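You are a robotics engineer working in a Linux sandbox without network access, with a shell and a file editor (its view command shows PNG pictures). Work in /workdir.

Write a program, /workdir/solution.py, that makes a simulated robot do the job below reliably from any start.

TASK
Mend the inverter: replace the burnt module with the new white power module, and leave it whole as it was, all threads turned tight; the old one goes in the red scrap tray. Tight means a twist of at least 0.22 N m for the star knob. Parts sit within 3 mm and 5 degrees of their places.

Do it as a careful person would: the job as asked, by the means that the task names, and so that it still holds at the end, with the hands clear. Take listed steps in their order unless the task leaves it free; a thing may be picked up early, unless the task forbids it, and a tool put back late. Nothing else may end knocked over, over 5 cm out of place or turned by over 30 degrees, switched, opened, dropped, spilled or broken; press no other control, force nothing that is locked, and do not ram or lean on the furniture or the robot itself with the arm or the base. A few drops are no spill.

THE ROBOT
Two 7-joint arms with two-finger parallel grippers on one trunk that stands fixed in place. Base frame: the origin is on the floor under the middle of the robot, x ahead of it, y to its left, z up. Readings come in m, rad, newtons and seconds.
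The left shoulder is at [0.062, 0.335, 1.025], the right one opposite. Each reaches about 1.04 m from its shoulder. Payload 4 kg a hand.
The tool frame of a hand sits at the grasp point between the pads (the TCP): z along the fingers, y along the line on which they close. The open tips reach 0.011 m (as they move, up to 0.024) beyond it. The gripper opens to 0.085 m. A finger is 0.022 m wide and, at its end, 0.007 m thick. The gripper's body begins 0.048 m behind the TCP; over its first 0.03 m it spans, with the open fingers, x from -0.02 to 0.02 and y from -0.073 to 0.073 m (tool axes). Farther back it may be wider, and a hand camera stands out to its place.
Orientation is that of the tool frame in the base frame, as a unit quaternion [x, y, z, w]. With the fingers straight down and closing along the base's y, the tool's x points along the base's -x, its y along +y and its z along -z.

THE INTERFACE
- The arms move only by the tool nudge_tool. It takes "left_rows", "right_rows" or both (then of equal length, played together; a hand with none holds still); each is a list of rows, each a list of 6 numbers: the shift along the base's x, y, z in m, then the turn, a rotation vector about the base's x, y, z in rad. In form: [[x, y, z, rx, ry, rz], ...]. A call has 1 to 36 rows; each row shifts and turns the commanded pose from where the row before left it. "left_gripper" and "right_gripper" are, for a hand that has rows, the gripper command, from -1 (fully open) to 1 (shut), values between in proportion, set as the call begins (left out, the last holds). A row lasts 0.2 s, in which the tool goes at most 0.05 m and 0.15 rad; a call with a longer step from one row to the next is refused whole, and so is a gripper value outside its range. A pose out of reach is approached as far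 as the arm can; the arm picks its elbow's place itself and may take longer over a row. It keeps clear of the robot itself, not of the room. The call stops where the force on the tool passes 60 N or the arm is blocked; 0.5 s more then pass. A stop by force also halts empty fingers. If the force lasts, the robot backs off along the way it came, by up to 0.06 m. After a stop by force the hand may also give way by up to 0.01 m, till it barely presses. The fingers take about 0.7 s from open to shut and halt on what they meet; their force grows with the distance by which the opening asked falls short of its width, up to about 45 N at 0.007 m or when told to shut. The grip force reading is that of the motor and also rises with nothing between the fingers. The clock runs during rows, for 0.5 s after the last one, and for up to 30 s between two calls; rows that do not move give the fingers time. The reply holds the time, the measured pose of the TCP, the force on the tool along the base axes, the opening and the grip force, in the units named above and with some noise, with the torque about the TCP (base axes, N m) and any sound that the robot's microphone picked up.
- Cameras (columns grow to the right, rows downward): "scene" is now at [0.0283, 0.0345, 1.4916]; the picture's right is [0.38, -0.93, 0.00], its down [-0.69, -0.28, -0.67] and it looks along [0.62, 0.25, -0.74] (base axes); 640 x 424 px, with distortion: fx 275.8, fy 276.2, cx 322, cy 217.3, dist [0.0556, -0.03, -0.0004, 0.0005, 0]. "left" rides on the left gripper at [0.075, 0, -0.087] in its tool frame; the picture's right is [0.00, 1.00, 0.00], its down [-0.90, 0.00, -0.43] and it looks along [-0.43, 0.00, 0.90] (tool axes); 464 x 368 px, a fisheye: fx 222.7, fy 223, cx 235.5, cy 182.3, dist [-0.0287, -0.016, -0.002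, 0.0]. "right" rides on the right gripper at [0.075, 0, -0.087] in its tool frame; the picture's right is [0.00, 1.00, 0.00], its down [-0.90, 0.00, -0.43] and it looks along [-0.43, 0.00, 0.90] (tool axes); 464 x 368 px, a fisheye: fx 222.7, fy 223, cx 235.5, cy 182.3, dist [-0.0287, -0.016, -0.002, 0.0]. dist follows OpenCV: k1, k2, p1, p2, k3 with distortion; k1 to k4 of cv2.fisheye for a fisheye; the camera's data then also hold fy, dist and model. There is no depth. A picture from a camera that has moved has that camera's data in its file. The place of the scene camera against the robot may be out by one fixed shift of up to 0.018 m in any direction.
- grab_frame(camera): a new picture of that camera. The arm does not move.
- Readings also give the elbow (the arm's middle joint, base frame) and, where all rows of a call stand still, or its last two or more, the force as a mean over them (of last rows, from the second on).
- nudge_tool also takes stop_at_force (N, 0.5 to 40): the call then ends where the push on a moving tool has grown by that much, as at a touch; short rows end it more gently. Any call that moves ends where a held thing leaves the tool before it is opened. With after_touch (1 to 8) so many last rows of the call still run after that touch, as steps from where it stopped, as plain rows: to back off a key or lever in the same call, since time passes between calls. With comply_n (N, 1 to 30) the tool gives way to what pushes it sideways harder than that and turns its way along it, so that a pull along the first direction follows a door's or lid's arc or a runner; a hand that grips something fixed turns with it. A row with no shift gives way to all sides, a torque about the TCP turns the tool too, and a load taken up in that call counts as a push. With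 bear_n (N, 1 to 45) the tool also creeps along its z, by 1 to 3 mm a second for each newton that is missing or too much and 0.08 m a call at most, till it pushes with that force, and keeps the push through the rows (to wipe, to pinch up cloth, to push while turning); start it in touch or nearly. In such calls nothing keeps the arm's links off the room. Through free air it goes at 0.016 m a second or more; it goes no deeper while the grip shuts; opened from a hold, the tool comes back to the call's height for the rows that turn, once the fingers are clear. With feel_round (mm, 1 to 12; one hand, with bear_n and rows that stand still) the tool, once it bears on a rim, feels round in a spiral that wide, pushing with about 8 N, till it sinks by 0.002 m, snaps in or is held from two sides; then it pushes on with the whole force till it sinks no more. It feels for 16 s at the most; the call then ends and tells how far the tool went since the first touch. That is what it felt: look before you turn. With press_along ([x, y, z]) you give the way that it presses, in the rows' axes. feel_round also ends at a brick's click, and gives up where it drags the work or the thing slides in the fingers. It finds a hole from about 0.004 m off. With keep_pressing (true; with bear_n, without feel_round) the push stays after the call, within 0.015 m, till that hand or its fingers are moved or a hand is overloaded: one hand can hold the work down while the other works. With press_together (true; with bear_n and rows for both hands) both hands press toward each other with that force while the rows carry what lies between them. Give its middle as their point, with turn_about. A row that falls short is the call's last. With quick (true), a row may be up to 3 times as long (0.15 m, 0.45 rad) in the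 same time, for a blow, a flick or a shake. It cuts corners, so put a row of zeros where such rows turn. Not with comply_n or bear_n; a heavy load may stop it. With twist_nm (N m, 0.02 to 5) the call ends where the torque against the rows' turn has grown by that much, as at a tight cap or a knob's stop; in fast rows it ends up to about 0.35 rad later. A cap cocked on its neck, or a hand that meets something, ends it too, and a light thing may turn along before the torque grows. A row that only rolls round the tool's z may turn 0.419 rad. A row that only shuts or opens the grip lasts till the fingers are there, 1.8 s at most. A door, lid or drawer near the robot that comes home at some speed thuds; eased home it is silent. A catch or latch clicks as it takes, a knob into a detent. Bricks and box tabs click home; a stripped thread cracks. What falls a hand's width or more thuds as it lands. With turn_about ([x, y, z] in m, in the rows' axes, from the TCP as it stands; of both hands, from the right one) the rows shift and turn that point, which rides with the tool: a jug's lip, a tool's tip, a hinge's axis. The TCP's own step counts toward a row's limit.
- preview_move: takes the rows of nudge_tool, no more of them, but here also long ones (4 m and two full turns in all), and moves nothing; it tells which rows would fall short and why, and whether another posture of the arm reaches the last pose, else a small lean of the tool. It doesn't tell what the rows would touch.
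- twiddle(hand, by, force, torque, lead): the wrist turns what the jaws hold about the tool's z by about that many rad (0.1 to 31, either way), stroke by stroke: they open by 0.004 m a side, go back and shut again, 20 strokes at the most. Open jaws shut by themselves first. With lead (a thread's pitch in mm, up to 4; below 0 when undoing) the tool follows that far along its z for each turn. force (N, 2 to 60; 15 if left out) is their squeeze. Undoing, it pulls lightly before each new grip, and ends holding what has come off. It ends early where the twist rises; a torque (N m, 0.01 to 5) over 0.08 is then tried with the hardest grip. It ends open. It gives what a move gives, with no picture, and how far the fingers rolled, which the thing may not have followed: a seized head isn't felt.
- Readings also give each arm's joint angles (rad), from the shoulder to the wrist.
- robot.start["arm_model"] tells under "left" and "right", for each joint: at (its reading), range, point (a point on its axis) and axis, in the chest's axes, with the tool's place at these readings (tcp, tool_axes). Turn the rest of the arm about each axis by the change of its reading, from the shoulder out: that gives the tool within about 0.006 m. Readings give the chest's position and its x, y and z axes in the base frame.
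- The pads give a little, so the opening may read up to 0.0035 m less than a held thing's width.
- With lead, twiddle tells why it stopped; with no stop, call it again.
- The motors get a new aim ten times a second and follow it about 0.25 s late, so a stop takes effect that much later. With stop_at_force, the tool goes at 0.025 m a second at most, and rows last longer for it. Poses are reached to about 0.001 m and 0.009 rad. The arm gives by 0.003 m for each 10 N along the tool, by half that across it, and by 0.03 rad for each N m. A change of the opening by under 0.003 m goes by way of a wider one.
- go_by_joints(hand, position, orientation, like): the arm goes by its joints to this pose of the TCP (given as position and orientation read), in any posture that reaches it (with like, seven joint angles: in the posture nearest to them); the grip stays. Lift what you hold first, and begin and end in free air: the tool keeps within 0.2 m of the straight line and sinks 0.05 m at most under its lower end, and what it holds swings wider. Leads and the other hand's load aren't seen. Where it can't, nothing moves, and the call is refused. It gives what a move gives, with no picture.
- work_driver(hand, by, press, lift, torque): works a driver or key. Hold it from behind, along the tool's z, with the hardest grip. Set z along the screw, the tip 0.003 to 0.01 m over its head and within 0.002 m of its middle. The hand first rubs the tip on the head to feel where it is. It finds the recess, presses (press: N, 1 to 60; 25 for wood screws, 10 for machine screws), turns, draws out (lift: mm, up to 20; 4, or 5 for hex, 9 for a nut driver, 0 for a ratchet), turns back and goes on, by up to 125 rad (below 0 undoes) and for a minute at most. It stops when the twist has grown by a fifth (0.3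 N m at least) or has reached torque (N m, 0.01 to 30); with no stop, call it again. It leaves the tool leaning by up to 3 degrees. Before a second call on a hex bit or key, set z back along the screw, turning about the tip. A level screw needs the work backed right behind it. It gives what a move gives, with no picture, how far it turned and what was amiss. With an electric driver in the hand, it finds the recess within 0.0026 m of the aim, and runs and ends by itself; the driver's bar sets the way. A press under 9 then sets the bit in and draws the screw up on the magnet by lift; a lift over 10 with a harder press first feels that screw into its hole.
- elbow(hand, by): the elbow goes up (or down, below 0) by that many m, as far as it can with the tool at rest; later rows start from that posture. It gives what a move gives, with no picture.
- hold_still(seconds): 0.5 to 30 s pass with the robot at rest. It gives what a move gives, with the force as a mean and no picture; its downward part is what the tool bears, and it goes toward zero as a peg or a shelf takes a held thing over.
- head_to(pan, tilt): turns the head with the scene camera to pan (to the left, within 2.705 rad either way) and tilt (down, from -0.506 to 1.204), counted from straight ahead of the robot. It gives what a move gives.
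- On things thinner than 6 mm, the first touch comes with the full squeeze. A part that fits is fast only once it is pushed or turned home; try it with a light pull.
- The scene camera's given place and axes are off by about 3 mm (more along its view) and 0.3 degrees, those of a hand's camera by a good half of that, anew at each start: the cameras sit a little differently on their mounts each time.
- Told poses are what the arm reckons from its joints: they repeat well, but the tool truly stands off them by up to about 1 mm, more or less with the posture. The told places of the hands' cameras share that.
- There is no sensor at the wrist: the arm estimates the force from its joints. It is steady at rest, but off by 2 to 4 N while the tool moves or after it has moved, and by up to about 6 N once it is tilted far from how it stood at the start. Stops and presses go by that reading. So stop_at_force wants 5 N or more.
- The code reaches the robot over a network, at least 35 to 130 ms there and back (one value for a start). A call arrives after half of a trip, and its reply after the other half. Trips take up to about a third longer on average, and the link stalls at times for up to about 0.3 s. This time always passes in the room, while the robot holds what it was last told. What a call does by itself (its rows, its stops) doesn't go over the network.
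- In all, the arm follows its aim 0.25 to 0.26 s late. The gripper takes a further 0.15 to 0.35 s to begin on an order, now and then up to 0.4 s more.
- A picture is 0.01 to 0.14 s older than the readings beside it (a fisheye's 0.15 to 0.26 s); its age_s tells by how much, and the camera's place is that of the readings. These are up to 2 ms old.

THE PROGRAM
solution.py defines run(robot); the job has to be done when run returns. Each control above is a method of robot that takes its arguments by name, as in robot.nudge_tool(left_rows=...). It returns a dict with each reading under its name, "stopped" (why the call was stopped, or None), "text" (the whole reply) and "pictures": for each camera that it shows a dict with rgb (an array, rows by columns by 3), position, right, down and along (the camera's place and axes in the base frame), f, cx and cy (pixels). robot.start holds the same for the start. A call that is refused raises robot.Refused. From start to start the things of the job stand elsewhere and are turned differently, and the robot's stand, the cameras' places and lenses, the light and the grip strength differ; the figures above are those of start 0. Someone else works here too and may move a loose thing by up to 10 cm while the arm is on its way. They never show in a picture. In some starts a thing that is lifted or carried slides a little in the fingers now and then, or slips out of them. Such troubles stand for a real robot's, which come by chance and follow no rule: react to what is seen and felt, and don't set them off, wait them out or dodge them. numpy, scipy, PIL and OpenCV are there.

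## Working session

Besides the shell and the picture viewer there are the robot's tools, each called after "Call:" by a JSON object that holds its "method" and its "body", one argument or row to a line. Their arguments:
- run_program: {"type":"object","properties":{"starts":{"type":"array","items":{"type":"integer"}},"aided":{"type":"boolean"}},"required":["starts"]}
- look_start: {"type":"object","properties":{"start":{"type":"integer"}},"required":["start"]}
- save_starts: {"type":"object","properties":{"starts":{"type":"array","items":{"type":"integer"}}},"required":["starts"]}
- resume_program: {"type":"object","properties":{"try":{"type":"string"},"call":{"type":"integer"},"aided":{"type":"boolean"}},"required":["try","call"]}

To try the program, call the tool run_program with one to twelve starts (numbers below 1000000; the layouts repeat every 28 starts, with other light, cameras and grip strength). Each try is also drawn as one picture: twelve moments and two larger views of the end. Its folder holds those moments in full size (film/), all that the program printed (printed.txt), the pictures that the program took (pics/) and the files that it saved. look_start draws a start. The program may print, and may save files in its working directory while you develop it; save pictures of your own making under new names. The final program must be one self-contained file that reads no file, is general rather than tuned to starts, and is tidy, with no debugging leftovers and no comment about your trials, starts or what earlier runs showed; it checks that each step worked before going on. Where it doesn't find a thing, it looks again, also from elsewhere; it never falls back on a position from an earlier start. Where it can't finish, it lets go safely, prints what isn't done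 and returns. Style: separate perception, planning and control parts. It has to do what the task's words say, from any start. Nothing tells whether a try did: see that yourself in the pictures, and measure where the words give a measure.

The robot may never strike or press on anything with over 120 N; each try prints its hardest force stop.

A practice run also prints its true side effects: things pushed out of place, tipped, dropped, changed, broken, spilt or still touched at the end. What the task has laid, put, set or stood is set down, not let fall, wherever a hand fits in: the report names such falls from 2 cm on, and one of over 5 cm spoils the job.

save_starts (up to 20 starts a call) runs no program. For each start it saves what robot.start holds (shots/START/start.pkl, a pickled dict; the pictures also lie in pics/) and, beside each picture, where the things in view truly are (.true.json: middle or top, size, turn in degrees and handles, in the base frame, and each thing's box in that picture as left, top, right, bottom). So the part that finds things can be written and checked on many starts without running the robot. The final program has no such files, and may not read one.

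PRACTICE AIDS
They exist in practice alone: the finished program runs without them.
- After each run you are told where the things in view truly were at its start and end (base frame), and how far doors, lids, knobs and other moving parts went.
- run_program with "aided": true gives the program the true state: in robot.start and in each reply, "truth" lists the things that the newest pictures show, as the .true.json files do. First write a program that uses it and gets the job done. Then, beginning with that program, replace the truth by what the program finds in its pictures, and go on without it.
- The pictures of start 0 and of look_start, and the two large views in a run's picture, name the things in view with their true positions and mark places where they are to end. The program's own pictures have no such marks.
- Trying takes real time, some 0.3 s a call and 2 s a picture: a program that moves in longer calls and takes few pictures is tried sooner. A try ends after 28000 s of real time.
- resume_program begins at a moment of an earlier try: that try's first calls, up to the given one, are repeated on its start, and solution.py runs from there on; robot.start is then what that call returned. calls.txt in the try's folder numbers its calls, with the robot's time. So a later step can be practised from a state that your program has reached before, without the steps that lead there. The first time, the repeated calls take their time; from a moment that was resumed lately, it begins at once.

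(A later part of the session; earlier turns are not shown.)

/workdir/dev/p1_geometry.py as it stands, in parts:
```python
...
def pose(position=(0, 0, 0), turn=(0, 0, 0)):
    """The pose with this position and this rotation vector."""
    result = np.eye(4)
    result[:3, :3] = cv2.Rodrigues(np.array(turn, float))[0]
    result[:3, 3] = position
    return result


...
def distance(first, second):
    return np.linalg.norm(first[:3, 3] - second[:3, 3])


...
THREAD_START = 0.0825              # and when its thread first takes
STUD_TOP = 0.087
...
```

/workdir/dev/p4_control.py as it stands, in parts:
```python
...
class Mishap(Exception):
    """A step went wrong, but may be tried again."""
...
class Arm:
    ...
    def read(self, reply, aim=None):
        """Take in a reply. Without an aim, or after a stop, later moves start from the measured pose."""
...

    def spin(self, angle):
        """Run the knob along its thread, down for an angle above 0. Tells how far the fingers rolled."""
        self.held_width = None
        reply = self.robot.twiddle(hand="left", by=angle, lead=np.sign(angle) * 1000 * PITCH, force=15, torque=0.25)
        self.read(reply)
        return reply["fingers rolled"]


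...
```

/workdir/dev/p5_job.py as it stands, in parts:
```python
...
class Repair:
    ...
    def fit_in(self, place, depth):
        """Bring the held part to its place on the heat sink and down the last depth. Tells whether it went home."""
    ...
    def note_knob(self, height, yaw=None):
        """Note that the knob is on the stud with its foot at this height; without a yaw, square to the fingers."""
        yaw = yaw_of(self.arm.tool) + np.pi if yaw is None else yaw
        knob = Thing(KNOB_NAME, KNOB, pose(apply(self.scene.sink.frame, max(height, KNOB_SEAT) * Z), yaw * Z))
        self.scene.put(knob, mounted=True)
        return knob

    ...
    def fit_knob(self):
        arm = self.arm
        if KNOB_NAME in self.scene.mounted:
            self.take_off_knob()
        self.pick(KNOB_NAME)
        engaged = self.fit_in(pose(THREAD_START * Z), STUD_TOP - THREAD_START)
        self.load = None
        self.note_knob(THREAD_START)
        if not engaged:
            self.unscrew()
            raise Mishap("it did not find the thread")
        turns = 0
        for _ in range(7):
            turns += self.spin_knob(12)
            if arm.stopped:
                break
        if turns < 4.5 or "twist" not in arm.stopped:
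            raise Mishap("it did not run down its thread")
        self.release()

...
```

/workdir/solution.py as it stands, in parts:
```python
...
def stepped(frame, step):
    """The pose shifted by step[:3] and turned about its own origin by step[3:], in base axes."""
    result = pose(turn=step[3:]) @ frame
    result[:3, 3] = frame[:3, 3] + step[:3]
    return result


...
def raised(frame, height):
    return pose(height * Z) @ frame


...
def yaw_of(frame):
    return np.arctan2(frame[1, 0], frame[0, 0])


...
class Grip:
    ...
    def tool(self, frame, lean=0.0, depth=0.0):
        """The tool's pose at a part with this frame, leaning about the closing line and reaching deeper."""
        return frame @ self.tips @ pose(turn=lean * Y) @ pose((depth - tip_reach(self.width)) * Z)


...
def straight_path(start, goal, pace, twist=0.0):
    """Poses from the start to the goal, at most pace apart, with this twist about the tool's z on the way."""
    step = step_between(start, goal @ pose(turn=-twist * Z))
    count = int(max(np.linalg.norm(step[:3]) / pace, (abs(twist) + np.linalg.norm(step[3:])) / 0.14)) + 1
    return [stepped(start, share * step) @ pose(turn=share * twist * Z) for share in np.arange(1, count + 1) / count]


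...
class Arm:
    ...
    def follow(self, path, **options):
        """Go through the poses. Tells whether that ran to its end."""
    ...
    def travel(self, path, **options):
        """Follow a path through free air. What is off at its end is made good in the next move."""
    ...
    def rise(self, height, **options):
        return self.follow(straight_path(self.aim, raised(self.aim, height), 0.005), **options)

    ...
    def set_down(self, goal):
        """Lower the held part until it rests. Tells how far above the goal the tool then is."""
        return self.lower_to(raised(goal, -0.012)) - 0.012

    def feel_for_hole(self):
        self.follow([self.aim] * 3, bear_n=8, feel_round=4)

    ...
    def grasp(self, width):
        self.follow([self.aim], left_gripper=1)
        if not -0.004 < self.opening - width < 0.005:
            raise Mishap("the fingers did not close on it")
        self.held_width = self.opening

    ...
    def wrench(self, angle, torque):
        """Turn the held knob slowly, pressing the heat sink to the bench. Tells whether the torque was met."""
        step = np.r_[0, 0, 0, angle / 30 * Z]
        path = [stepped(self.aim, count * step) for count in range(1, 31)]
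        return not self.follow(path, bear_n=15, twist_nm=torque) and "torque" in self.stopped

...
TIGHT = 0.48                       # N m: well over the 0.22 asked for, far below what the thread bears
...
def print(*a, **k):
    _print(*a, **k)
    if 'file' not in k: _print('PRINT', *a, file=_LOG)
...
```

```bash
cd /workdir; cat dev/build.sh; cat > dev/x_head.py <<'E'

def truth(robot, tag):
    d = robot.grab_frame(camera='scene')
    for t in d.get('truth', []):
        if any(k in t['name'] for k in ('knob', 'sink')):
            print(tag, t['name'], {k: t[k] for k in ('centre', 'foot_top_z', 'yaw', 'tilt') if k in t})
def st(arm, tag, reply=None):
    print(tag, np.round(arm.tool[:3,3]*1e3,1), f'yaw {np.degrees(yaw_of(arm.tool)):.1f}', arm.opening, arm.stopped, arm.last['left_wrist_force'], arm.last['left_ft_torque'], [l for l in arm.last['text'].split('\n') if l.startswith(('heard','strokes','fingers'))])
_rd = Arm.read
def _read(s, reply, aim=None):
    s.last = reply
    return _rd(s, reply, aim)
Arm.read = _read
E
cat > dev/x1.py <<'E'

def run(robot):
    robot.start.setdefault('arm_model', {'left': {'point': [[0,0,0],[0.062,0.335,0]]}})
    arm = Arm(robot)
    st(arm, 'start'); truth(robot, 'start')
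    arm.wrench(-1.2, TIGHT); st(arm, 'wrench'); truth(robot, 'wrench')
    arm.wrench(-1.2, TIGHT); st(arm, 'wrench'); truth(robot, 'wrench')
    for i in range(6):
        arm.follow([raised(arm.aim, 0.0015), raised(arm.aim, 0.0015), raised(arm.aim, 0.0015)]); st(arm, 'pull')
        if arm.last['left_wrist_force'][2] < -7: break
    truth(robot, 'pull')
E
cat dev/p[1-5]*.py dev/x_head.py dev/x1.py > solution.py
```

```text
#!/bin/bash
# build.sh dev|final
cd /workdir/dev; cat p1_geometry.py p2_perception.py p3_planning.py p4_control.py p5_job.py > ../solution.py
[ "$1" = dev ] && cat p9_dev.py >> ../solution.py
python3 -m py_compile ../solution.py && wc -l ../solution.py; rm -rf ../__pycache__
```

Call:
{"method": "resume_program", "body": {
  "try": "028_start65",
  "call": 166,
  "aided": true
}}

```text
start 65: the program ran to its end; ended at 518 s after 12 calls; force stops 0; side effects: hb knob is still touched; picture: runs/029_start65/film.png
truly, at the start (base frame, m): white power module middle [0.665, 0.471, 0.795], turned -90.0 degrees; white power module middle [0.627, 0.254, 0.752], turned 18.0 degrees; blue clamp bar middle [0.665, 0.435, 0.81], turned -90.0 degrees; star knob middle [0.665, 0.435, 0.826], turned -90.0 degrees; orange finger guard middle [0.665, 0.435, 0.816], turned -90.0 degrees; burnt module middle [0.665, 0.399, 0.795], turned -90.0 degrees; red scrap tray top [0.72, 0.257, 0.744], turned -90.0 degrees; grey caddy middle [0.651, 0.075, 0.753], turned -90.0 degrees; finned heat sink middle [0.665, 0.435, 0.783], turned -90.0 degrees
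truly, at the end (base frame, m): white power module middle [0.666, 0.471, 0.795], turned -90.0 degrees; white power module middle [0.666, 0.399, 0.795], turned 90.0 degrees; blue clamp bar middle [0.666, 0.436, 0.81], turned -90.0 degrees; star knob middle [0.666, 0.437, 0.838], turned -167.0 degrees; orange finger guard middle [0.565, 0.661, 0.772], turned -90.0 degrees; burnt module middle [0.722, 0.256, 0.756], turned -180.0 degrees; red scrap tray top [0.72, 0.257, 0.744], turned -90.0 degrees; finned heat sink middle [0.665, 0.435, 0.783], turned -90.0 degrees; red scrap tray middle [0.72, 0.257, 0.751], turned -90.0 degrees; leaflet middle [0.954, 0.425, 0.873], turned -82.0 degrees; grey caddy middle [0.651, 0.075, 0.753], turned -90.0 degrees; yellow cloth middle [0.868, 0.097, 0.761], its own corners [[0.853, 0.116, 0.741], [0.877, -0.001, 0.742], [0.818, 0.125, 0.768], [0.836, 0.189, 0.741]], 20% lying open
start [664.6 437.4 851.7] yaw 90.3 0.032 stopped in row 3 (left hand): the force on the tool changed by as much as was asked; the commanded pose now lies on the row's line, as far along as the tool got [-0.6, 1.6, 1.4] [-0.35, -0.03, -0.1] []
start star knob {'centre': [0.665, 0.437, 0.838], 'foot_top_z': [0.827, 0.85], 'yaw': -30.0, 'tilt': 0}
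start finned heat sink {'centre': [0.665, 0.435, 0.783], 'foot_top_z': [0.74, 0.827], 'yaw': -90.0, 'tilt': 0}
wrench [667.4 435.6 851.8] yaw 21.6 0.032  [-0.1, -0.8, 15.3] [-0.28, 0.04, 0.06] []
wrench star knob {'centre': [0.668, 0.435, 0.838], 'foot_top_z': [0.827, 0.85], 'yaw': -98.0, 'tilt': 1}
wrench finned heat sink {'centre': [0.665, 0.435, 0.783], 'foot_top_z': [0.74, 0.827], 'yaw': -90.0, 'tilt': 0}
wrench [667.7 435.  851.8] yaw -47.3 0.032  [0.4, -1.1, 14.2] [-0.31, 0.03, -0.16] []
wrench star knob {'centre': [0.668, 0.435, 0.838], 'foot_top_z': [0.827, 0.85], 'yaw': -167.0, 'tilt': 1}
wrench finned heat sink {'centre': [0.665, 0.435, 0.783], 'foot_top_z': [0.74, 0.827], 'yaw': -90.0, 'tilt': 0}
pull [667.7 435.2 851.8] yaw -47.4 0.032  [2.4, -0.8, 10.0] [-0.29, 0.04, -0.14] []
pull [667.5 435.3 851.8] yaw -47.4 0.032  [3.1, -1.2, 8.5] [-0.21, 0.08, -0.13] []
pull [667.5 435.5 851.7] yaw -47.4 0.032  [1.8, -1.9, 8.3] [-0.16, 0.01, -0.13] []
pull [667.1 435.9 851.4] yaw -47.4 0.032  [1.9, -1.5, 5.5] [-0.16, -0.05, -0.14] []
pull [666.1 436.1 851.7] yaw -47.4 0.032  [1.8, 0.8, 3.8] [-0.37, 0.0, -0.12] []
pull [665.6 436.5 851.7] yaw -47.4 0.032  [1.1, 0.7, 2.4] [-0.32, -0.01, -0.11] []
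pull star knob {'centre': [0.666, 0.437, 0.838], 'foot_top_z': [0.827, 0.85], 'yaw': -167.0, 'tilt': 0}
pull finned heat sink {'centre': [0.665, 0.435, 0.783], 'foot_top_z': [0.74, 0.827], 'yaw': -90.0, 'tilt': 0}
```

```bash
cd /workdir; cat > dev/x1.py <<'E'

def run(robot):
    robot.start.setdefault('arm_model', {'left': {'point': [[0,0,0],[0.062,0.335,0]]}})
    arm = Arm(robot)
    st(arm, 'start'); truth(robot, 'start')
    arm.follow(straight_path(arm.aim, raised(arm.aim, -0.014), 0.004)); st(arm, 'down'); truth(robot, 'down')
    for i in range(7):
        arm.follow([raised(arm.aim, -0.002)]*3); st(arm, 'down'); truth(robot, 'down')
E
sed -i "s/if any(k in t\['name'\] for k in ('knob', 'sink'))/if 'knob' in t['name']/" dev/x_head.py
cat dev/p[1-5]*.py dev/x_head.py dev/x1.py > solution.py
```

```text
(no output)
```

Call:
{"method": "resume_program", "body": {
  "try": "028_start65",
  "call": 164,
  "aided": true
}}

```text
start 65: the program ran to its end; ended at 504 s after 17 calls; force stops 0; side effects: hb knob is still touched; picture: runs/030_start65/film.png
truly, at the start (base frame, m): white power module middle [0.665, 0.471, 0.795], turned -90.0 degrees; white power module middle [0.627, 0.254, 0.752], turned 18.0 degrees; blue clamp bar middle [0.665, 0.435, 0.81], turned -90.0 degrees; star knob middle [0.665, 0.435, 0.826], turned -90.0 degrees; orange finger guard middle [0.665, 0.435, 0.816], turned -90.0 degrees; burnt module middle [0.665, 0.399, 0.795], turned -90.0 degrees; red scrap tray top [0.72, 0.257, 0.744], turned -90.0 degrees; grey caddy middle [0.651, 0.075, 0.753], turned -90.0 degrees; finned heat sink middle [0.665, 0.435, 0.783], turned -90.0 degrees
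truly, at the end (base frame, m): white power module middle [0.666, 0.471, 0.795], turned -90.0 degrees; white power module middle [0.666, 0.399, 0.795], turned 90.0 degrees; blue clamp bar middle [0.666, 0.436, 0.81], turned -90.0 degrees; star knob middle [0.665, 0.437, 0.838], turned -30.0 degrees; orange finger guard middle [0.565, 0.661, 0.772], turned -90.0 degrees; burnt module middle [0.722, 0.256, 0.756], turned -180.0 degrees; red scrap tray top [0.72, 0.257, 0.744], turned -90.0 degrees; finned heat sink middle [0.665, 0.435, 0.783], turned -90.0 degrees; red scrap tray middle [0.72, 0.257, 0.751], turned -90.0 degrees; leaflet middle [0.954, 0.425, 0.873], turned -82.0 degrees; grey caddy middle [0.651, 0.075, 0.753], turned -90.0 degrees; yellow cloth middle [0.868, 0.097, 0.761], its own corners [[0.853, 0.116, 0.741], [0.877, -0.001, 0.742], [0.818, 0.125, 0.768], [0.836, 0.189, 0.741]], 20% lying open
start [664.1 436.9 873.6] yaw 90.3 0.032  [0.4, 0.9, 0.2] [-0.3, 0.08, 0.13] []
start star knob {'centre': [0.664, 0.437, 0.86], 'foot_top_z': [0.849, 0.872], 'yaw': -30.0, 'tilt': 0}
down [663.8 437.2 859.6] yaw 90.3 0.032  [0.6, -0.4, -0.5] [-0.07, 0.12, -0.06] []
down star knob {'centre': [0.664, 0.437, 0.846], 'foot_top_z': [0.835, 0.858], 'yaw': -30.0, 'tilt': 0}
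down [663.9 437.4 857.8] yaw 90.3 0.032  [0.0, 0.4, 0.0] [-0.19, 0.0, -0.06] []
down star knob {'centre': [0.664, 0.437, 0.845], 'foot_top_z': [0.833, 0.856], 'yaw': -30.0, 'tilt': 0}
down [663.8 437.2 855.8] yaw 90.3 0.032  [-0.6, 1.5, 0.7] [-0.37, -0.13, -0.08] []
down star knob {'centre': [0.664, 0.437, 0.843], 'foot_top_z': [0.831, 0.854], 'yaw': -30.0, 'tilt': 0}
down [664.  437.3 853.8] yaw 90.3 0.032  [-0.6, 1.8, -0.5] [-0.37, -0.13, -0.08] []
down star knob {'centre': [0.664, 0.437, 0.841], 'foot_top_z': [0.829, 0.852], 'yaw': -30.0, 'tilt': 0}
down [664.1 437.2 851.9] yaw 90.3 0.032  [1.8, 0.1, 0.3] [-0.18, 0.2, -0.09] []
down star knob {'centre': [0.664, 0.437, 0.839], 'foot_top_z': [0.827, 0.85], 'yaw': -30.0, 'tilt': 0}
down [664.4 437.3 851.7] yaw 90.3 0.032  [0.4, 0.0, 2.7] [-0.17, 0.11, -0.05] []
down star knob {'centre': [0.665, 0.437, 0.838], 'foot_top_z': [0.827, 0.85], 'yaw': -30.0, 'tilt': 0}
down [664.5 437.3 851.7] yaw 90.3 0.032  [-0.4, 0.0, 4.6] [-0.2, 0.1, -0.06] []
down star knob {'centre': [0.665, 0.437, 0.838], 'foot_top_z': [0.827, 0.85], 'yaw': -30.0, 'tilt': 0}
down [664.5 437.6 851.4] yaw 90.3 0.032  [-1.8, -0.1, 7.2] [-0.22, 0.07, -0.04] []
down star knob {'centre': [0.665, 0.437, 0.838], 'foot_top_z': [0.827, 0.85], 'yaw': -30.0, 'tilt': 0}
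```

```bash
cd /workdir; cat > dev/x1.py <<'E'

def run(robot):
    robot.start.setdefault('arm_model', {'left': {'point': [[0,0,0],[0.062,0.335,0]]}})
    arm = Arm(robot)
    st(arm, 'start'); truth(robot, 'start')
    arm.grasp(0.032); st(arm, 'grasp'); truth(robot, 'grasp')
    arm.rise(0.02, stop_at_force=20); st(arm, 'rise'); truth(robot, 'rise')
    arm.rise(0.05); st(arm, 'rise'); truth(robot, 'rise')
E
cat dev/p[1-5]*.py dev/x_head.py dev/x1.py > solution.py;  grep -v PIC runs/028_start65/log.txt | cut -c1-260 | sed -n 42,72p
```

```text
== do take_off_knob
== close_on knob
32 t68 nudge_tool left_rows=1x sum [0. 0. 0.] 0.0 left_gripper=-1.0 -> [564.3 659.8 831.4] yaw -89.8 tilt 0.2 w 0.0848 F [0.4, -0.3, 0.3] Tz 0.08 j7 -0.712  
33 t71 nudge_tool left_rows=15x sum [  99.6 -280.3   67.7] -0.1 -> [664.7 378.8 899.1] yaw -89.8 tilt 0.2 w 0.0848 F [-1.2, 1.9, -2.7] Tz 0.0 j7 -1.25  
      fit_pose heat sink [664.5 434.5 739.2] yaw 90.0 tilt 0.0 moved [ 0.3  0.1 -0.   0.   0.  -1.4] roll 0 vis 1.00 conf 0.99 ref 0.00 
      fit_pose knob [664.6 434.7 814.2] yaw 89.8 tilt 0.0 moved [ 0.1  0.2  0.   0.   0.  -2.5] roll 0 vis 1.00 conf 0.80 ref 0.08 
      fit_pose knob [664.6 434.6 814.2] yaw 90.5 tilt 0.0 moved [   0.1    0.1    0.     0.    -0.  -252.9] roll 0 vis 1.00 conf 0.83 ref 0.08 
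      fit_pose knob [664.3 434.7 814.2] yaw 119.1 tilt 0.0 moved [ -0.2   0.2  -0.   -0.   -0.  -14.5] roll 0 vis 1.00 conf 0.20 ref 0.32 
      fit_pose knob [664.6 434.6 814.2] yaw 149.8 tilt 0.0 moved [  0.   0.   0.   0.  -0. 259.] roll 0 vis 1.00 conf 0.81 ref 0.09 
35 t73 nudge_tool left_rows=1x sum [0. 0. 0.] 0.0 left_gripper=-0.27 -> [664.5 379.3 899.3] yaw -89.8 tilt 0.2 w 0.0541 F [-1.2, 1.7, -2.8] Tz -0.01 j7 -1.25  
36 t74 nudge_tool left_rows=4x sum [ 0.2 55.5  0. ] 0.4 -> [664.3 434.9 899.4] yaw -89.4 tilt 0.1 w 0.0541 F [0.3, 0.2, -0.3] Tz -0.11 j7 -1.175  
37 t76 nudge_tool left_rows=6x sum [  0.2  -0.2 -20.6] -0.1 stop_at_force=15 -> [664.9 434.7 878.8] yaw -89.4 tilt 0.1 w 0.0541 F [-0.5, 2.0, -0.2] Tz -0.06 j7 -1.155  
38 t79 nudge_tool left_rows=9x sum [ -0.1  -0.1 -35. ] -0.1 stop_at_force=10 -> [664.9 434.5 843. ] yaw -89.4 tilt 0.1 w 0.0541 F [0.7, 0.2, 0.4] Tz 0.04 j7 -1.143  
39 t80 nudge_tool left_rows=1x sum [0. 0. 0.] 0.0 left_gripper=1 -> [664.6 434.4 843.8] yaw -89.4 tilt 0.1 w 0.032 F [0.5, 0.7, -0.5] Tz 0.05 j7 -1.143  
40 t87 nudge_tool left_rows=30x sum [0. 0. 0.] 28.6 bear_n=15 twist_nm=1.0 -> [664.8 434.5 843.8] yaw -61.2 tilt 0.1 w 0.032 F [-6.3, -0.1, 13.9] Tz -0.12 j7 -1.581  
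41 t160 twiddle hand=left by=-31 lead=-1.25 force=15 torque=0.25 -> [664.8 435.  847.4] yaw 18.6 tilt 0.8 w 0.0476 F [0.1, 0.2, -1.8] Tz -0.12 j7 -2.911  ['fingers rolled: -13.963', 'strokes: 5']
42 t161 nudge_tool left_rows=2x sum [-0.3 -0.5 -0.9] 0.0 -> [664.1 434.1 846.4] yaw 18.8 tilt 0.3 w 0.0476 F [-0.6, 1.1, -2.2] Tz -0.07 j7 -2.902  
43 t232 twiddle hand=left by=-31 lead=-1.25 force=15 torque=0.25 -> [664.8 434.9 849.3] yaw 8.7 tilt 0.2 w 0.0476 F [0.5, -0.1, -1.5] Tz -0.19 j7 -2.756  ['fingers rolled: -12.392', 'strokes: 5']
44 t233 nudge_tool left_rows=2x sum [-0.3 -0.4 -0.4] -0.0 -> [664.8 434.9 849.3] yaw 8.7 tilt 0.2 w 0.0476 F [0.4, -0.1, -1.4] Tz -0.19 j7 -2.756  
45 t302 twiddle hand=left by=-31 lead=-1.25 force=15 torque=0.25 -> [664.6 434.3 856.4] yaw 8.7 tilt 0.3 w 0.0325 F [0.4, 0.6, -3.2] Tz -0.08 j7 -2.763 it has come off its thread and is still held ['fingers rolled: -12.566', 'strokes: 5', 'stopped: it has come
46 t303 nudge_tool left_rows=1x sum [0. 0. 0.] 0.0 left_gripper=1 -> [664.6 434.3 856.3] yaw 8.7 tilt 0.3 w 0.0325 F [0.9, 0.3, -3.2] Tz -0.07 j7 -2.763  
47 t304 nudge_tool left_rows=5x sum [ 0.  0. 20.] 0.0 stop_at_force=20 -> [664.5 435.  877.4] yaw 8.7 tilt 0.3 w 0.0325 F [0.6, 1.4, -3.2] Tz -0.08 j7 -2.773  
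== park
48 t307 nudge_tool left_rows=10x sum [ 10.1 165.6   0. ] -60.0 -> [675.  600.8 876.2] yaw -50.9 tilt 0.1 w 0.0325 F [0.7, -0.3, -1.3] Tz 0.06 j7 -1.665  
49 t311 nudge_tool left_rows=17x sum [ -0.1  -0.4 -77. ] -0.2 stop_at_force=15 -> [675.2 600.  800.1] yaw -51.3 tilt 0.2 w 0.0325 F [0.7, 0.2, -1.1] Tz 0.0 j7 -1.63  
50 t314 nudge_tool left_rows=11x sum [ -0.2  -0.  -42.4] 0.0 stop_at_force=7.0 -> [675.2 599.5 769.3] yaw -51.3 tilt 0.2 w 0.0325 F [1.2, 0.2, -0.3] Tz -0.03 j7 -1.623 stopped in row 11: TOUCH 
51 t315 nudge_tool left_rows=3x sum [  0.   0. -12.] 0.0 stop_at_force=7.0 -> [675.2 599.6 769.3] yaw -51.3 tilt 0.2 w 0.0325 F [1.1, -0.5, -0.2] Tz -0.1 j7 -1.623 stopped in row 3: TOUCH 
      set_down = -1.9282890849948303e-05 
52 t316 nudge_tool left_rows=1x sum [0. 0. 0.] 0.0 left_gripper=-0.27 -> [675.2 599.6 769.2] yaw -51.3 tilt 0.1 w 0.0536 F [1.7, -0.5, -0.3] Tz -0.09 j7 -1.623  
53 t318 nudge_tool left_rows=8x sum [ 0.   0.1 35.1] 0.0 -> [675.2 599.9 804.9] yaw -51.3 tilt 0.2 w 0.0536 F [0.5, 0.3, -2.0] Tz -0.07 j7 -1.634  
== do take_off_bar
```

Call:
{"method": "resume_program", "body": {
  "try": "028_start65",
  "call": 156,
  "aided": true
}}

```text
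start 65: the program ran to its end; ended at 488 s after 7 calls; force stops 0; side effects: hb knob is still touched; picture: runs/031_start65/film.png
truly, at the start (base frame, m): white power module middle [0.665, 0.471, 0.795], turned -90.0 degrees; white power module middle [0.627, 0.254, 0.752], turned 18.0 degrees; blue clamp bar middle [0.665, 0.435, 0.81], turned -90.0 degrees; star knob middle [0.665, 0.435, 0.826], turned -90.0 degrees; orange finger guard middle [0.665, 0.435, 0.816], turned -90.0 degrees; burnt module middle [0.665, 0.399, 0.795], turned -90.0 degrees; red scrap tray top [0.72, 0.257, 0.744], turned -90.0 degrees; grey caddy middle [0.651, 0.075, 0.753], turned -90.0 degrees; finned heat sink middle [0.665, 0.435, 0.783], turned -90.0 degrees
truly, at the end (base frame, m): white power module middle [0.666, 0.471, 0.795], turned -90.0 degrees; white power module middle [0.666, 0.399, 0.795], turned 90.0 degrees; blue clamp bar middle [0.666, 0.436, 0.81], turned -90.0 degrees; star knob middle [0.675, 0.599, 0.822], turned -53.0 degrees; orange finger guard middle [0.565, 0.661, 0.772], turned -90.0 degrees; burnt module middle [0.722, 0.256, 0.756], turned -180.0 degrees; red scrap tray top [0.72, 0.257, 0.744], turned -90.0 degrees; finned heat sink middle [0.665, 0.435, 0.783], turned -90.0 degrees; leaflet middle [0.954, 0.425, 0.873], turned -82.0 degrees; red scrap tray middle [0.72, 0.257, 0.751], turned -90.0 degrees
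start [674.8 599.  768.2] yaw 66.9 0.0541  [0.2, 1.9, 1.2] [-0.4, -0.09, 0.0] []
start star knob {'centre': [0.675, 0.599, 0.751], 'foot_top_z': [0.74, 0.763], 'yaw': -53.0, 'tilt': 0}
grasp [675.3 599.5 768.7] yaw 66.9 0.032  [-0.6, 2.3, -1.4] [-0.42, -0.18, -0.07] []
grasp star knob {'centre': [0.676, 0.599, 0.752], 'foot_top_z': [0.74, 0.763], 'yaw': -53.0, 'tilt': 1}
rise [675.1 599.4 789. ] yaw 66.9 0.032  [0.0, -0.3, -1.0] [-0.04, -0.02, -0.07] []
rise star knob {'centre': [0.675, 0.599, 0.772], 'foot_top_z': [0.76, 0.784], 'yaw': -53.0, 'tilt': 1}
rise [675.  599.2 838.8] yaw 66.9 0.032  [1.0, -0.4, -0.7] [0.01, 0.0, -0.09] []
rise star knob {'centre': [0.675, 0.599, 0.822], 'foot_top_z': [0.81, 0.834], 'yaw': -53.0, 'tilt': 1}
```

```bash
cd /workdir; sed -i "s/if 'knob' in t\['name'\]/if 'knob' in t['name'] or 'sink' in t['name']/" dev/x_head.py; cat > dev/x1.py <<'E'

def takes(arm, robot):
    start = arm.aim
    arm.follow([stepped(start, np.r_[0, 0, 0, 0, 0, -0.12 * count]) for count in range(1, 11)], twist_nm=TIGHT); st(arm, 'roll'); truth(robot, 'roll')
    before = arm.tool
    arm.follow(straight_path(arm.aim, raised(arm.aim, 0.008), 0.001), stop_at_force=6); st(arm, 'pull'); truth(robot, 'pull')
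    held = arm.tool[2, 3] - before[2, 3] < 0.004
    print('held', held)
    if not held:
        arm.travel(straight_path(arm.aim, raised(start, 0.008), 0.005)); st(arm, 'back')
        arm.set_down(start); st(arm, 'down')
    return held

def run(robot):
    robot.start.setdefault('arm_model', {'left': {'point': [[0,0,0],[0.062,0.335,0]]}})
    arm = Arm(robot)
    st(arm, 'start'); truth(robot, 'start')
    if not takes(arm, robot):
        arm.feel_for_hole(); st(arm, 'feel'); print(arm.last['text'][-300:]); truth(robot, 'feel')
        takes(arm, robot)
    for i in range(6):
        arm.follow([raised(arm.aim, 0.002)]*3); st(arm, 'more')
        if arm.last['left_wrist_force'][2] < -16: break
    truth(robot, 'more')
E
grep -n "def straight_path" -A14 dev/p*.py; cat dev/p[1-5]*.py dev/x_head.py dev/x1.py > solution.py
```

```text
dev/p3_planning.py:250:def straight_path(start, goal, pace, twist=0.0):
dev/p3_planning.py-251-    """Poses from the start to the goal, at most pace apart, with this twist about the tool's z on the way."""
dev/p3_planning.py-252-    step = step_between(start, goal @ pose(turn=-twist * Z))
dev/p3_planning.py-253-    count = int(max(np.linalg.norm(step[:3]) / pace, (abs(twist) + np.linalg.norm(step[3:])) / 0.14)) + 1
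dev/p3_planning.py-254-    return [stepped(start, share * step) @ pose(turn=share * twist * Z) for share in np.arange(1, count + 1) / count]
dev/p3_planning.py-255-
dev/p3_planning.py-256-
dev/p3_planning.py-257-def plan_crossing(scene, posture, start, goal, points):
dev/p3_planning.py-258-    """A path up and across to over the goal, as low as the points that ride with the tool allow."""
dev/p3_planning.py-259-    twist, _ = posture.twist_to(goal)
dev/p3_planning.py-260-    floor = scene.level + (0.075 if np.linalg.norm(step_between(start, goal)[:2]) > 0.03 else 0.01)
dev/p3_planning.py-261-    for height in max(start[2, 3], goal[2, 3]) + np.arange(0, 0.2, 0.005):
dev/p3_planning.py-262-        ends = [raised(end, height - end[2, 3]) for end in (start, goal)]
dev/p3_planning.py-263-        swept = np.vstack([apply(frame, points) for frame in [ends[0], *straight_path(*ends, 0.01, twist)]])
dev/p3_planning.py-264-        low = swept[swept[:, 2] < max(thing.points[:, 2].max() for thing in scene.others()) + 0.02]
```

Call:
{"method": "resume_program", "body": {
  "try": "028_start65",
  "call": 166,
  "aided": true
}}

```text
start 65: the program ran to its end; ended at 526 s after 19 calls; force stops 0; side effects: hb knob is still touched; picture: runs/032_start65/film.png
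truly, at the start (base frame, m): white power module middle [0.665, 0.471, 0.795], turned -90.0 degrees; white power module middle [0.627, 0.254, 0.752], turned 18.0 degrees; blue clamp bar middle [0.665, 0.435, 0.81], turned -90.0 degrees; star knob middle [0.665, 0.435, 0.826], turned -90.0 degrees; orange finger guard middle [0.665, 0.435, 0.816], turned -90.0 degrees; burnt module middle [0.665, 0.399, 0.795], turned -90.0 degrees; red scrap tray top [0.72, 0.257, 0.744], turned -90.0 degrees; grey caddy middle [0.651, 0.075, 0.753], turned -90.0 degrees; finned heat sink middle [0.665, 0.435, 0.783], turned -90.0 degrees
truly, at the end (base frame, m): white power module middle [0.665, 0.471, 0.797], turned -90.0 degrees; white power module middle [0.664, 0.4, 0.797], turned 90.0 degrees; blue clamp bar middle [0.665, 0.436, 0.812], turned -90.0 degrees; star knob middle [0.665, 0.435, 0.836], turned -99.0 degrees; orange finger guard middle [0.565, 0.661, 0.772], turned -90.0 degrees; burnt module middle [0.722, 0.256, 0.756], turned -180.0 degrees; red scrap tray top [0.72, 0.257, 0.744], turned -90.0 degrees; finned heat sink middle [0.664, 0.435, 0.785], turned -90.0 degrees; red scrap tray middle [0.72, 0.257, 0.751], turned -90.0 degrees; leaflet middle [0.954, 0.425, 0.873], turned -82.0 degrees; grey caddy middle [0.651, 0.075, 0.753], turned -90.0 degrees; yellow cloth middle [0.868, 0.097, 0.761], its own corners [[0.853, 0.116, 0.741], [0.877, -0.001, 0.742], [0.818, 0.125, 0.768], [0.836, 0.189, 0.741]], 20% lying open
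w': -99.0, 'tilt': 0}
pull finned heat sink {'centre': [0.665, 0.435, 0.783], 'foot_top_z': [0.74, 0.827], 'yaw': -90.0, 'tilt': 0}
held False
back [664.  436.8 859.7] yaw 89.8 0.032  [-0.6, 1.1, -0.2] [-0.22, -0.18, -0.04] []
down [664.6 437.9 851.5] yaw 90.3 0.032 stopped in row 3 (left hand): the force on the tool changed by as much as was asked; the commanded pose now lies on the row's line, as far along as the tool got [0.2, 0.7, 0.3] [-0.13, -0.01, 0.01] []
feel [664.8 435.3 847.2] yaw 90.0 0.032 stopped in row 3 (left hand): it sank and bears again, or is held from two sides; the commanded pose is now the measured one [-3.5, 0.4, -0.8] [-0.31, -0.38, -0.05] []
st touch: [-0.0001, -0.0025, -0.0046]
chest position: [-0.0, 0.0, 1.0246]
chest axes: [[1.0, 0.0, 0.0001], [0.0, 1.0, 0.0], [-0.0001, 0.0, 1.0]]
head pan, tilt: [0.407, 0.812]
stopped in row 3 (left hand): it sank and bears again, or is held from two sides; the commanded pose is now the measured one
feel star knob {'centre': [0.665, 0.435, 0.834], 'foot_top_z': [0.822, 0.845], 'yaw': -30.0, 'tilt': 0}
feel finned heat sink {'centre': [0.665, 0.435, 0.783], 'foot_top_z': [0.74, 0.827], 'yaw': -90.0, 'tilt': 0}
roll [665.1 435.  846.9] yaw 21.0 0.032  [1.1, -0.6, 0.1] [-0.25, -0.03, -0.03] []
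roll star knob {'centre': [0.665, 0.435, 0.834], 'foot_top_z': [0.822, 0.845], 'yaw': -99.0, 'tilt': 0}
roll finned heat sink {'centre': [0.665, 0.435, 0.783], 'foot_top_z': [0.74, 0.827], 'yaw': -90.0, 'tilt': 0}
pull [665.1 435.  846.9] yaw 21.1 0.032 stopped in row 6 (left hand): the force on the tool changed by as much as was asked; the commanded pose now lies on the row's line, as far along as the tool got [0.6, -2.0, 0.5] [0.0, -0.09, -0.06] []
pull star knob {'centre': [0.665, 0.435, 0.834], 'foot_top_z': [0.822, 0.845], 'yaw': -99.0, 'tilt': 0}
pull finned heat sink {'centre': [0.665, 0.435, 0.783], 'foot_top_z': [0.74, 0.827], 'yaw': -90.0, 'tilt': 0}
held True
more [665.1 435.  846.9] yaw 21.0 0.032  [2.3, -2.9, -2.3] [0.06, -0.11, -0.05] []
more [665.1 435.  846.9] yaw 21.0 0.032  [3.5, -2.4, -5.6] [0.0, -0.14, -0.05] []
more [663.9 435.9 846.9] yaw 21.1 0.032  [0.5, 0.2, -14.1] [-0.18, 0.02, -0.05] []
more [664.5 435.6 848.9] yaw 21.1 0.032  [-0.7, 0.8, -16.4] [-0.25, -0.1, -0.04] []
more star knob {'centre': [0.665, 0.435, 0.836], 'foot_top_z': [0.824, 0.847], 'yaw': -99.0, 'tilt': 0}
more finned heat sink {'centre': [0.664, 0.435, 0.785], 'foot_top_z': [0.742, 0.829], 'yaw': -90.0, 'tilt': 0}
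```

```bash
cd /workdir; python3 - <<'E'
import re
p='dev/p4_control.py'; s=open(p).read()
s=s.replace('''    def spin(self, angle):''','''    def start_thread(self):
        """Turn the held knob in a little and try it with a light pull. If it is not fast, set it down as it was."""
        start = self.tool
        self.follow(straight_path(self.aim, self.aim @ pose(turn=1.2 * Z), 0.005), twist_nm=0.25)
        self.follow(straight_path(self.aim, raised(self.aim, 0.01), 0.001), stop_at_force=self.TOUCH)
        if distance(self.tool, start) < 0.003:
            return True
        self.travel(straight_path(self.aim, raised(start, 0.01), 0.005))
        self.set_down(start)
        return False

    def spin(self, angle):''')
open(p,'w').write(s)
p='dev/p5_job.py'; s=open(p).read()
old=s[s.index("        engaged = self.fit_in(pose(THREAD_START"):s.index("        turns = 0\n")]
new='''        self.fit_in(pose(THREAD_START * Z), STUD_TOP - THREAD_START)
        if not arm.start_thread():
            arm.feel_for_hole()
            if not arm.start_thread():
                raise Mishap("it did not find the thread")
        self.load = None
        self.note_knob(THREAD_START)
'''
s=s.replace(old,new)
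open(p,'w').write(s)
E
grep -n "def distance" -A4 dev/p1_geometry.py
for s in 60 62 66 67; do echo "#### $s"; grep -v PIC runs/028_start$s/log.txt | cut -c1-200 | grep -B9 -A9 "did not close" | grep -v "left_gripper=-\|^==" | cut -c1-190; done
```

```text
72:def distance(first, second):
73-    return np.linalg.norm(first[:3, 3] - second[:3, 3])
74-
75-
76-def wrapped(angle, period=2 * np.pi):
#### 60
127 t438 nudge_tool left_rows=9x sum [-90.6 183.6   0. ] 0.2 -> [576.1 556.3 853.4] yaw -89.8 tilt 0.4 w 0.0853 F [0.0, 0.4, -1.2] Tz 0.12 j7 -0.946  
128 t440 nudge_tool left_rows=8x sum [ -0.4   0.1 -32.2] 0.0 stop_at_force=15 -> [575.5 556.2 821.4] yaw -89.8 tilt 0.1 w 0.0853 F [-0.7, 0.8, 0.5] Tz 0.23 j7 -0.93  
      fit_pose clamp bar [575.5 556.3 739.2] yaw 90.7 tilt 0.0 moved [ 0.2 -0.1 -0.   0.   0.   7.4] roll 0 vis 1.00 conf 1.00 ref 0.00 
130 t442 nudge_tool left_rows=1x sum [0. 0. 0.] 0.0 left_gripper=0.06 -> [575.5 556.2 821.7] yaw -89.8 tilt 0.3 w 0.04 F [0.0, 0.5, 0.3] Tz 0.22 j7 -0.93  
131 t443 nudge_tool left_rows=3x sum [0.1 0.  0. ] 0.5 -> [575.5 556.2 821.7] yaw -89.4 tilt 0.3 w 0.04 F [0.8, 0.8, -0.9] Tz 0.2 j7 -0.939  
132 t445 nudge_tool left_rows=6x sum [ -0.    0.1 -20. ] 0.0 stop_at_force=15 -> [575.6 556.4 801.4] yaw -89.4 tilt 0.4 w 0.04 F [-0.4, 0.6, 1.2] Tz 0.2 j7 -0.932  
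133 t447 nudge_tool left_rows=9x sum [ -0.1  -0.  -34.9] 0.0 stop_at_force=10 -> [575.1 555.9 766.5] yaw -89.4 tilt 0.2 w 0.04 F [-0.3, 0.9, 0.0] Tz 0.11 j7 -0.916  
134 t449 nudge_tool left_rows=1x sum [0. 0. 0.] 0.0 left_gripper=1 -> [575.8 556.1 766.5] yaw -89.4 tilt 0.2 w 0.0 F [-0.3, -0.1, 0.4] Tz 0.06 j7 -0.916  
PRINT fit bar: the fingers did not close on it; trying again
135 t451 nudge_tool left_rows=8x sum [-0.  0. 35.] 0.0 -> [575.7 556.  801.7] yaw -89.5 tilt 0.1 w 0.0 F [-0.7, 0.4, -0.1] Tz -0.01 j7 -0.93  
136 t453 nudge_tool left_rows=10x sum [  0.    0.  147.7] -0.0 -> [575.4 555.9 949.7] yaw -89.4 tilt 0.1 w 0.0 F [-0.6, 0.4, -2.0] Tz 0.04 j7 -0.986  
138 t459 nudge_tool left_rows=14x sum [0.  0.2 0. ] 92.5 -> [575.5 555.9 949.3] yaw 3.2 tilt 0.2 w 0.0848 F [-0.8, 1.1, -1.0] Tz 0.11 j7 -2.429  
140 t463 nudge_tool left_rows=18x sum [-0.   0.2  0. ] -120.4 -> [575.6 555.9 949.6] yaw -117.1 tilt 0.1 w 0.0848 F [-1.0, -1.0, -1.1] Tz 0.18 j7 -0.562  
142 t468 nudge_tool left_rows=17x sum [-0.1  0.2  0. ] -117.5 -> [575.7 556.1 949.1] yaw 125.5 tilt 0.2 w 0.0848 F [0.0, 0.7, -0.7] Tz 0.08 j7 1.265  
#### 62
128 t437 nudge_tool left_rows=10x sum [-90.7 199.3   0. ] -0.2 -> [576.  570.2 854. ] yaw -90.3 tilt 0.2 w 0.0848 F [-0.1, 0.9, 0.1] Tz -0.01 j7 -0.925  
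129 t439 nudge_tool left_rows=8x sum [ -0.2  -0.2 -32.1] -0.1 stop_at_force=15 -> [575.7 570.  821.3] yaw -90.3 tilt 0.3 w 0.0848 F [2.2, 1.3, 1.2] Tz 0.0 j7 -0.911  
      fit_pose clamp bar [576.8 569.3 739.6] yaw 89.4 tilt 0.1 moved [ 1.2 -0.4 -0.   0.  -0.  -1.7] roll 0 vis 1.00 conf 1.00 ref 0.00 
131 t441 nudge_tool left_rows=1x sum [0. 0. 0.] 0.0 left_gripper=0.06 -> [576.  569.8 821.8] yaw -90.3 tilt 0.2 w 0.0405 F [1.2, 1.4, 0.4] Tz 0.07 j7 -0.906  
132 t442 nudge_tool left_rows=3x sum [ 1.1 -0.4  0. ] -0.2 -> [577.1 569.2 821.8] yaw -90.8 tilt 0.2 w 0.0405 F [1.1, 1.5, 0.9] Tz 0.03 j7 -0.902  
133 t444 nudge_tool left_rows=5x sum [ -0.2   0.1 -19.7] 0.1 stop_at_force=15 -> [576.5 569.1 802. ] yaw -90.8 tilt 0.2 w 0.0405 F [-0.3, 0.8, 0.5] Tz -0.04 j7 -0.894  
134 t446 nudge_tool left_rows=9x sum [  0.1   0.1 -35.1] 0.1 stop_at_force=10 -> [577.  569.4 766.9] yaw -90.3 tilt 0.3 w 0.0405 F [0.4, -0.4, 1.9] Tz -0.09 j7 -0.887  
135 t448 nudge_tool left_rows=1x sum [0. 0. 0.] 0.0 left_gripper=1 -> [576.9 569.3 767. ] yaw -90.3 tilt 0.3 w 0.0 F [0.3, 0.0, 2.2] Tz -0.14 j7 -0.887  
PRINT fit bar: the fingers did not close on it; trying again
136 t450 nudge_tool left_rows=8x sum [-0.   0.  35.1] 0.0 -> [577.  569.4 802.3] yaw -90.3 tilt 0.3 w 0.0 F [0.9, -1.2, -0.3] Tz -0.14 j7 -0.901  
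137 t452 nudge_tool left_rows=10x sum [  0.    0.  147.5] -0.0 -> [576.8 569.4 949.4] yaw -90.3 tilt 0.3 w 0.0 F [0.7, 0.0, -0.1] Tz -0.23 j7 -0.955  
139 t457 nudge_tool left_rows=14x sum [ 0.  -0.1  0.1] 94.8 -> [577.1 569.9 949.3] yaw 4.5 tilt 0.1 w 0.0853 F [1.1, -0.7, 0.9] Tz -0.14 j7 -2.438  
141 t462 nudge_tool left_rows=18x sum [-0.2 -0.3  0.1] -120.4 -> [577.4 569.6 949.4] yaw -115.8 tilt 0.2 w 0.0853 F [0.2, 1.1, 0.2] Tz -0.07 j7 -0.564  
143 t466 nudge_tool left_rows=17x sum [-0.3 -0.1  0.1] -117.5 -> [576.9 569.7 949.4] yaw 126.5 tilt 0.3 w 0.0853 F [1.8, 0.2, 0.0] Tz -0.18 j7 1.269  
#### 66
149 t479 nudge_tool left_rows=7x sum [ -80.1 -124.5    0. ] -22.2 -> [584.3 154.7 899. ] yaw -112.2 tilt 0.2 w 0.0851 F [-0.5, 0.6, 0.8] Tz -0.06 j7 -1.342  
150 t483 nudge_tool left_rows=17x sum [  0.2   0.2 -75.2] -0.1 stop_at_force=15 -> [584.8 155.6 824. ] yaw -112.2 tilt 0.3 w 0.0851 F [-1.3, -0.9, 0.7] Tz -0.03 j7 -1.314  
      fit_pose knob [584.4 155.1 739.4] yaw -111.7 tilt 0.0 moved [-0.3 -0.   0.   0.   0.  10.5] roll 0 vis 1.00 conf 0.97 ref 0.02 
153 t486 nudge_tool left_rows=3x sum [-0.3 -0.3  0. ] 0.5 -> [584.8 155.4 824.1] yaw -111.8 tilt 0.4 w 0.0545 F [-0.5, -1.1, 1.1] Tz -0.17 j7 -1.328  
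154 t488 nudge_tool left_rows=6x sum [ -0.2  -0.2 -20.1] 0.0 stop_at_force=15 -> [584.5 154.8 803.7] yaw -111.6 tilt 0.2 w 0.0545 F [0.1, -1.7, 0.4] Tz 0.06 j7 -1.316  
155 t490 nudge_tool left_rows=9x sum [ -0.    0.1 -34.9] -0.1 stop_at_force=10 -> [584.5 155.  768.7] yaw -111.6 tilt 0.2 w 0.0545 F [-0.1, -2.0, -0.3] Tz 0.0 j7 -1.302  
156 t492 nudge_tool left_rows=1x sum [0. 0. 0.] 0.0 left_gripper=1 -> [584.2 154.6 769.1] yaw -111.8 tilt 0.3 w 0.0 F [-0.5, -0.2, -0.6] Tz 0.01 j7 -1.3  
PRINT fit knob: the fingers did not close on it; trying again
157 t494 nudge_tool left_rows=8x sum [ 0. -0. 35.] 0.0 -> [584.4 154.7 804.2] yaw -111.8 tilt 0.2 w 0.0 F [-0.4, -1.6, 0.2] Tz -0.22 j7 -1.312  
158 t497 nudge_tool left_rows=10x sum [  0.    0.  145.5] -0.0 -> [584.5 155.  949.5] yaw -111.8 tilt 0.3 w 0.0 F [-0.7, 0.3, 0.1] Tz -0.04 j7 -1.361  
160 t501 nudge_tool left_rows=12x sum [-0.  0.  0.] 72.7 -> [584.4 154.8 949.4] yaw -38.9 tilt 0.4 w 0.0851 F [-0.7, -0.7, -0.2] Tz -0.04 j7 -2.491  
162 t506 nudge_tool left_rows=18x sum [0.  0.1 0. ] -120.4 -> [584.6 154.5 949.9] yaw -159.4 tilt 0.2 w 0.0851 F [-1.0, 0.0, -0.6] Tz 0.12 j7 -0.63  
164 t510 nudge_tool left_rows=17x sum [-0.1  0.3  0. ] -117.4 -> [584.6 154.5 949.4] yaw 83.0 tilt 0.0 w 0.0851 F [-1.7, -0.9, 0.7] Tz -0.06 j7 1.194  
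#### 67
126 t444 nudge_tool left_rows=10x sum [-114.6 -195.7    0. ] -0.0 -> [549.4 172.9 853.5] yaw -90.2 tilt 0.3 w 0.0852 F [2.4, -1.2, 2.4] Tz 0.03 j7 -1.625  
127 t446 nudge_tool left_rows=8x sum [  0.    0.3 -32. ] -0.0 stop_at_force=15 -> [549.9 173.4 821.2] yaw -90.2 tilt 0.3 w 0.0852 F [1.3, -0.7, 0.7] Tz -0.05 j7 -1.606  
      fit_pose clamp bar [549.1 174.2 739.1] yaw 89.8 tilt 0.0 moved [-0.4  0.6 -0.   0.   0.   1.1] roll 0 vis 1.00 conf 1.00 ref 0.00 
129 t448 nudge_tool left_rows=1x sum [0. 0. 0.] 0.0 left_gripper=0.06 -> [550.1 173.1 821.5] yaw -90.2 tilt 0.2 w 0.04 F [0.3, -2.4, 0.9] Tz -0.09 j7 -1.604  
130 t449 nudge_tool left_rows=3x sum [-0.6  0.7  0. ] 0.0 -> [548.9 174.3 821.1] yaw -90.2 tilt 0.2 w 0.04 F [0.0, -2.9, 0.5] Tz -0.11 j7 -1.602  
131 t451 nudge_tool left_rows=5x sum [  0.1  -0.1 -19.8] 0.0 stop_at_force=15 -> [549.  173.9 802.2] yaw -90.2 tilt 0.2 w 0.04 F [2.5, -2.0, 0.1] Tz -0.01 j7 -1.592  
132 t453 nudge_tool left_rows=9x sum [  0.    0.1 -35.4] 0.0 stop_at_force=10 -> [549.6 174.  766.4] yaw -90.2 tilt 0.2 w 0.04 F [1.4, -2.0, 0.5] Tz -0.11 j7 -1.571  
133 t455 nudge_tool left_rows=1x sum [0. 0. 0.] 0.0 left_gripper=1 -> [549.6 174.  766.5] yaw -90.2 tilt 0.2 w 0.0 F [1.1, -2.3, 0.9] Tz -0.1 j7 -1.571  
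PRINT fit bar: the fingers did not close on it; trying again
134 t457 nudge_tool left_rows=8x sum [ 0.  0. 35.] 0.0 -> [549.3 174.2 801.6] yaw -90.2 tilt 0.2 w 0.0 F [0.9, -1.2, -0.3] Tz -0.08 j7 -1.588  
135 t459 nudge_tool left_rows=10x sum [  0.    0.  147.7] 0.0 -> [549.5 173.8 949.6] yaw -90.2 tilt 0.2 w 0.0 F [0.3, -1.1, 0.2] Tz 0.06 j7 -1.669  
137 t464 nudge_tool left_rows=9x sum [-0.2  0.2  0. ] 51.8 -> [549.6 174.3 949.7] yaw -38.4 tilt 0.3 w 0.0852 F [0.6, -1.0, 0.3] Tz -0.09 j7 -2.464  
139 t468 nudge_tool left_rows=18x sum [-0.3 -0.1  0. ] -120.3 -> [549.4 174.8 949.8] yaw -158.9 tilt 0.1 w 0.0852 F [1.1, -1.1, 1.4] Tz -0.11 j7 -0.609  
141 t473 nudge_tool left_rows=17x sum [-0.2 -0.3  0. ] -117.3 -> [549.5 174.6 949.7] yaw 84.0 tilt 0.2 w 0.0852 F [2.2, -1.8, -1.0] Tz -0.04 j7 1.192  
```

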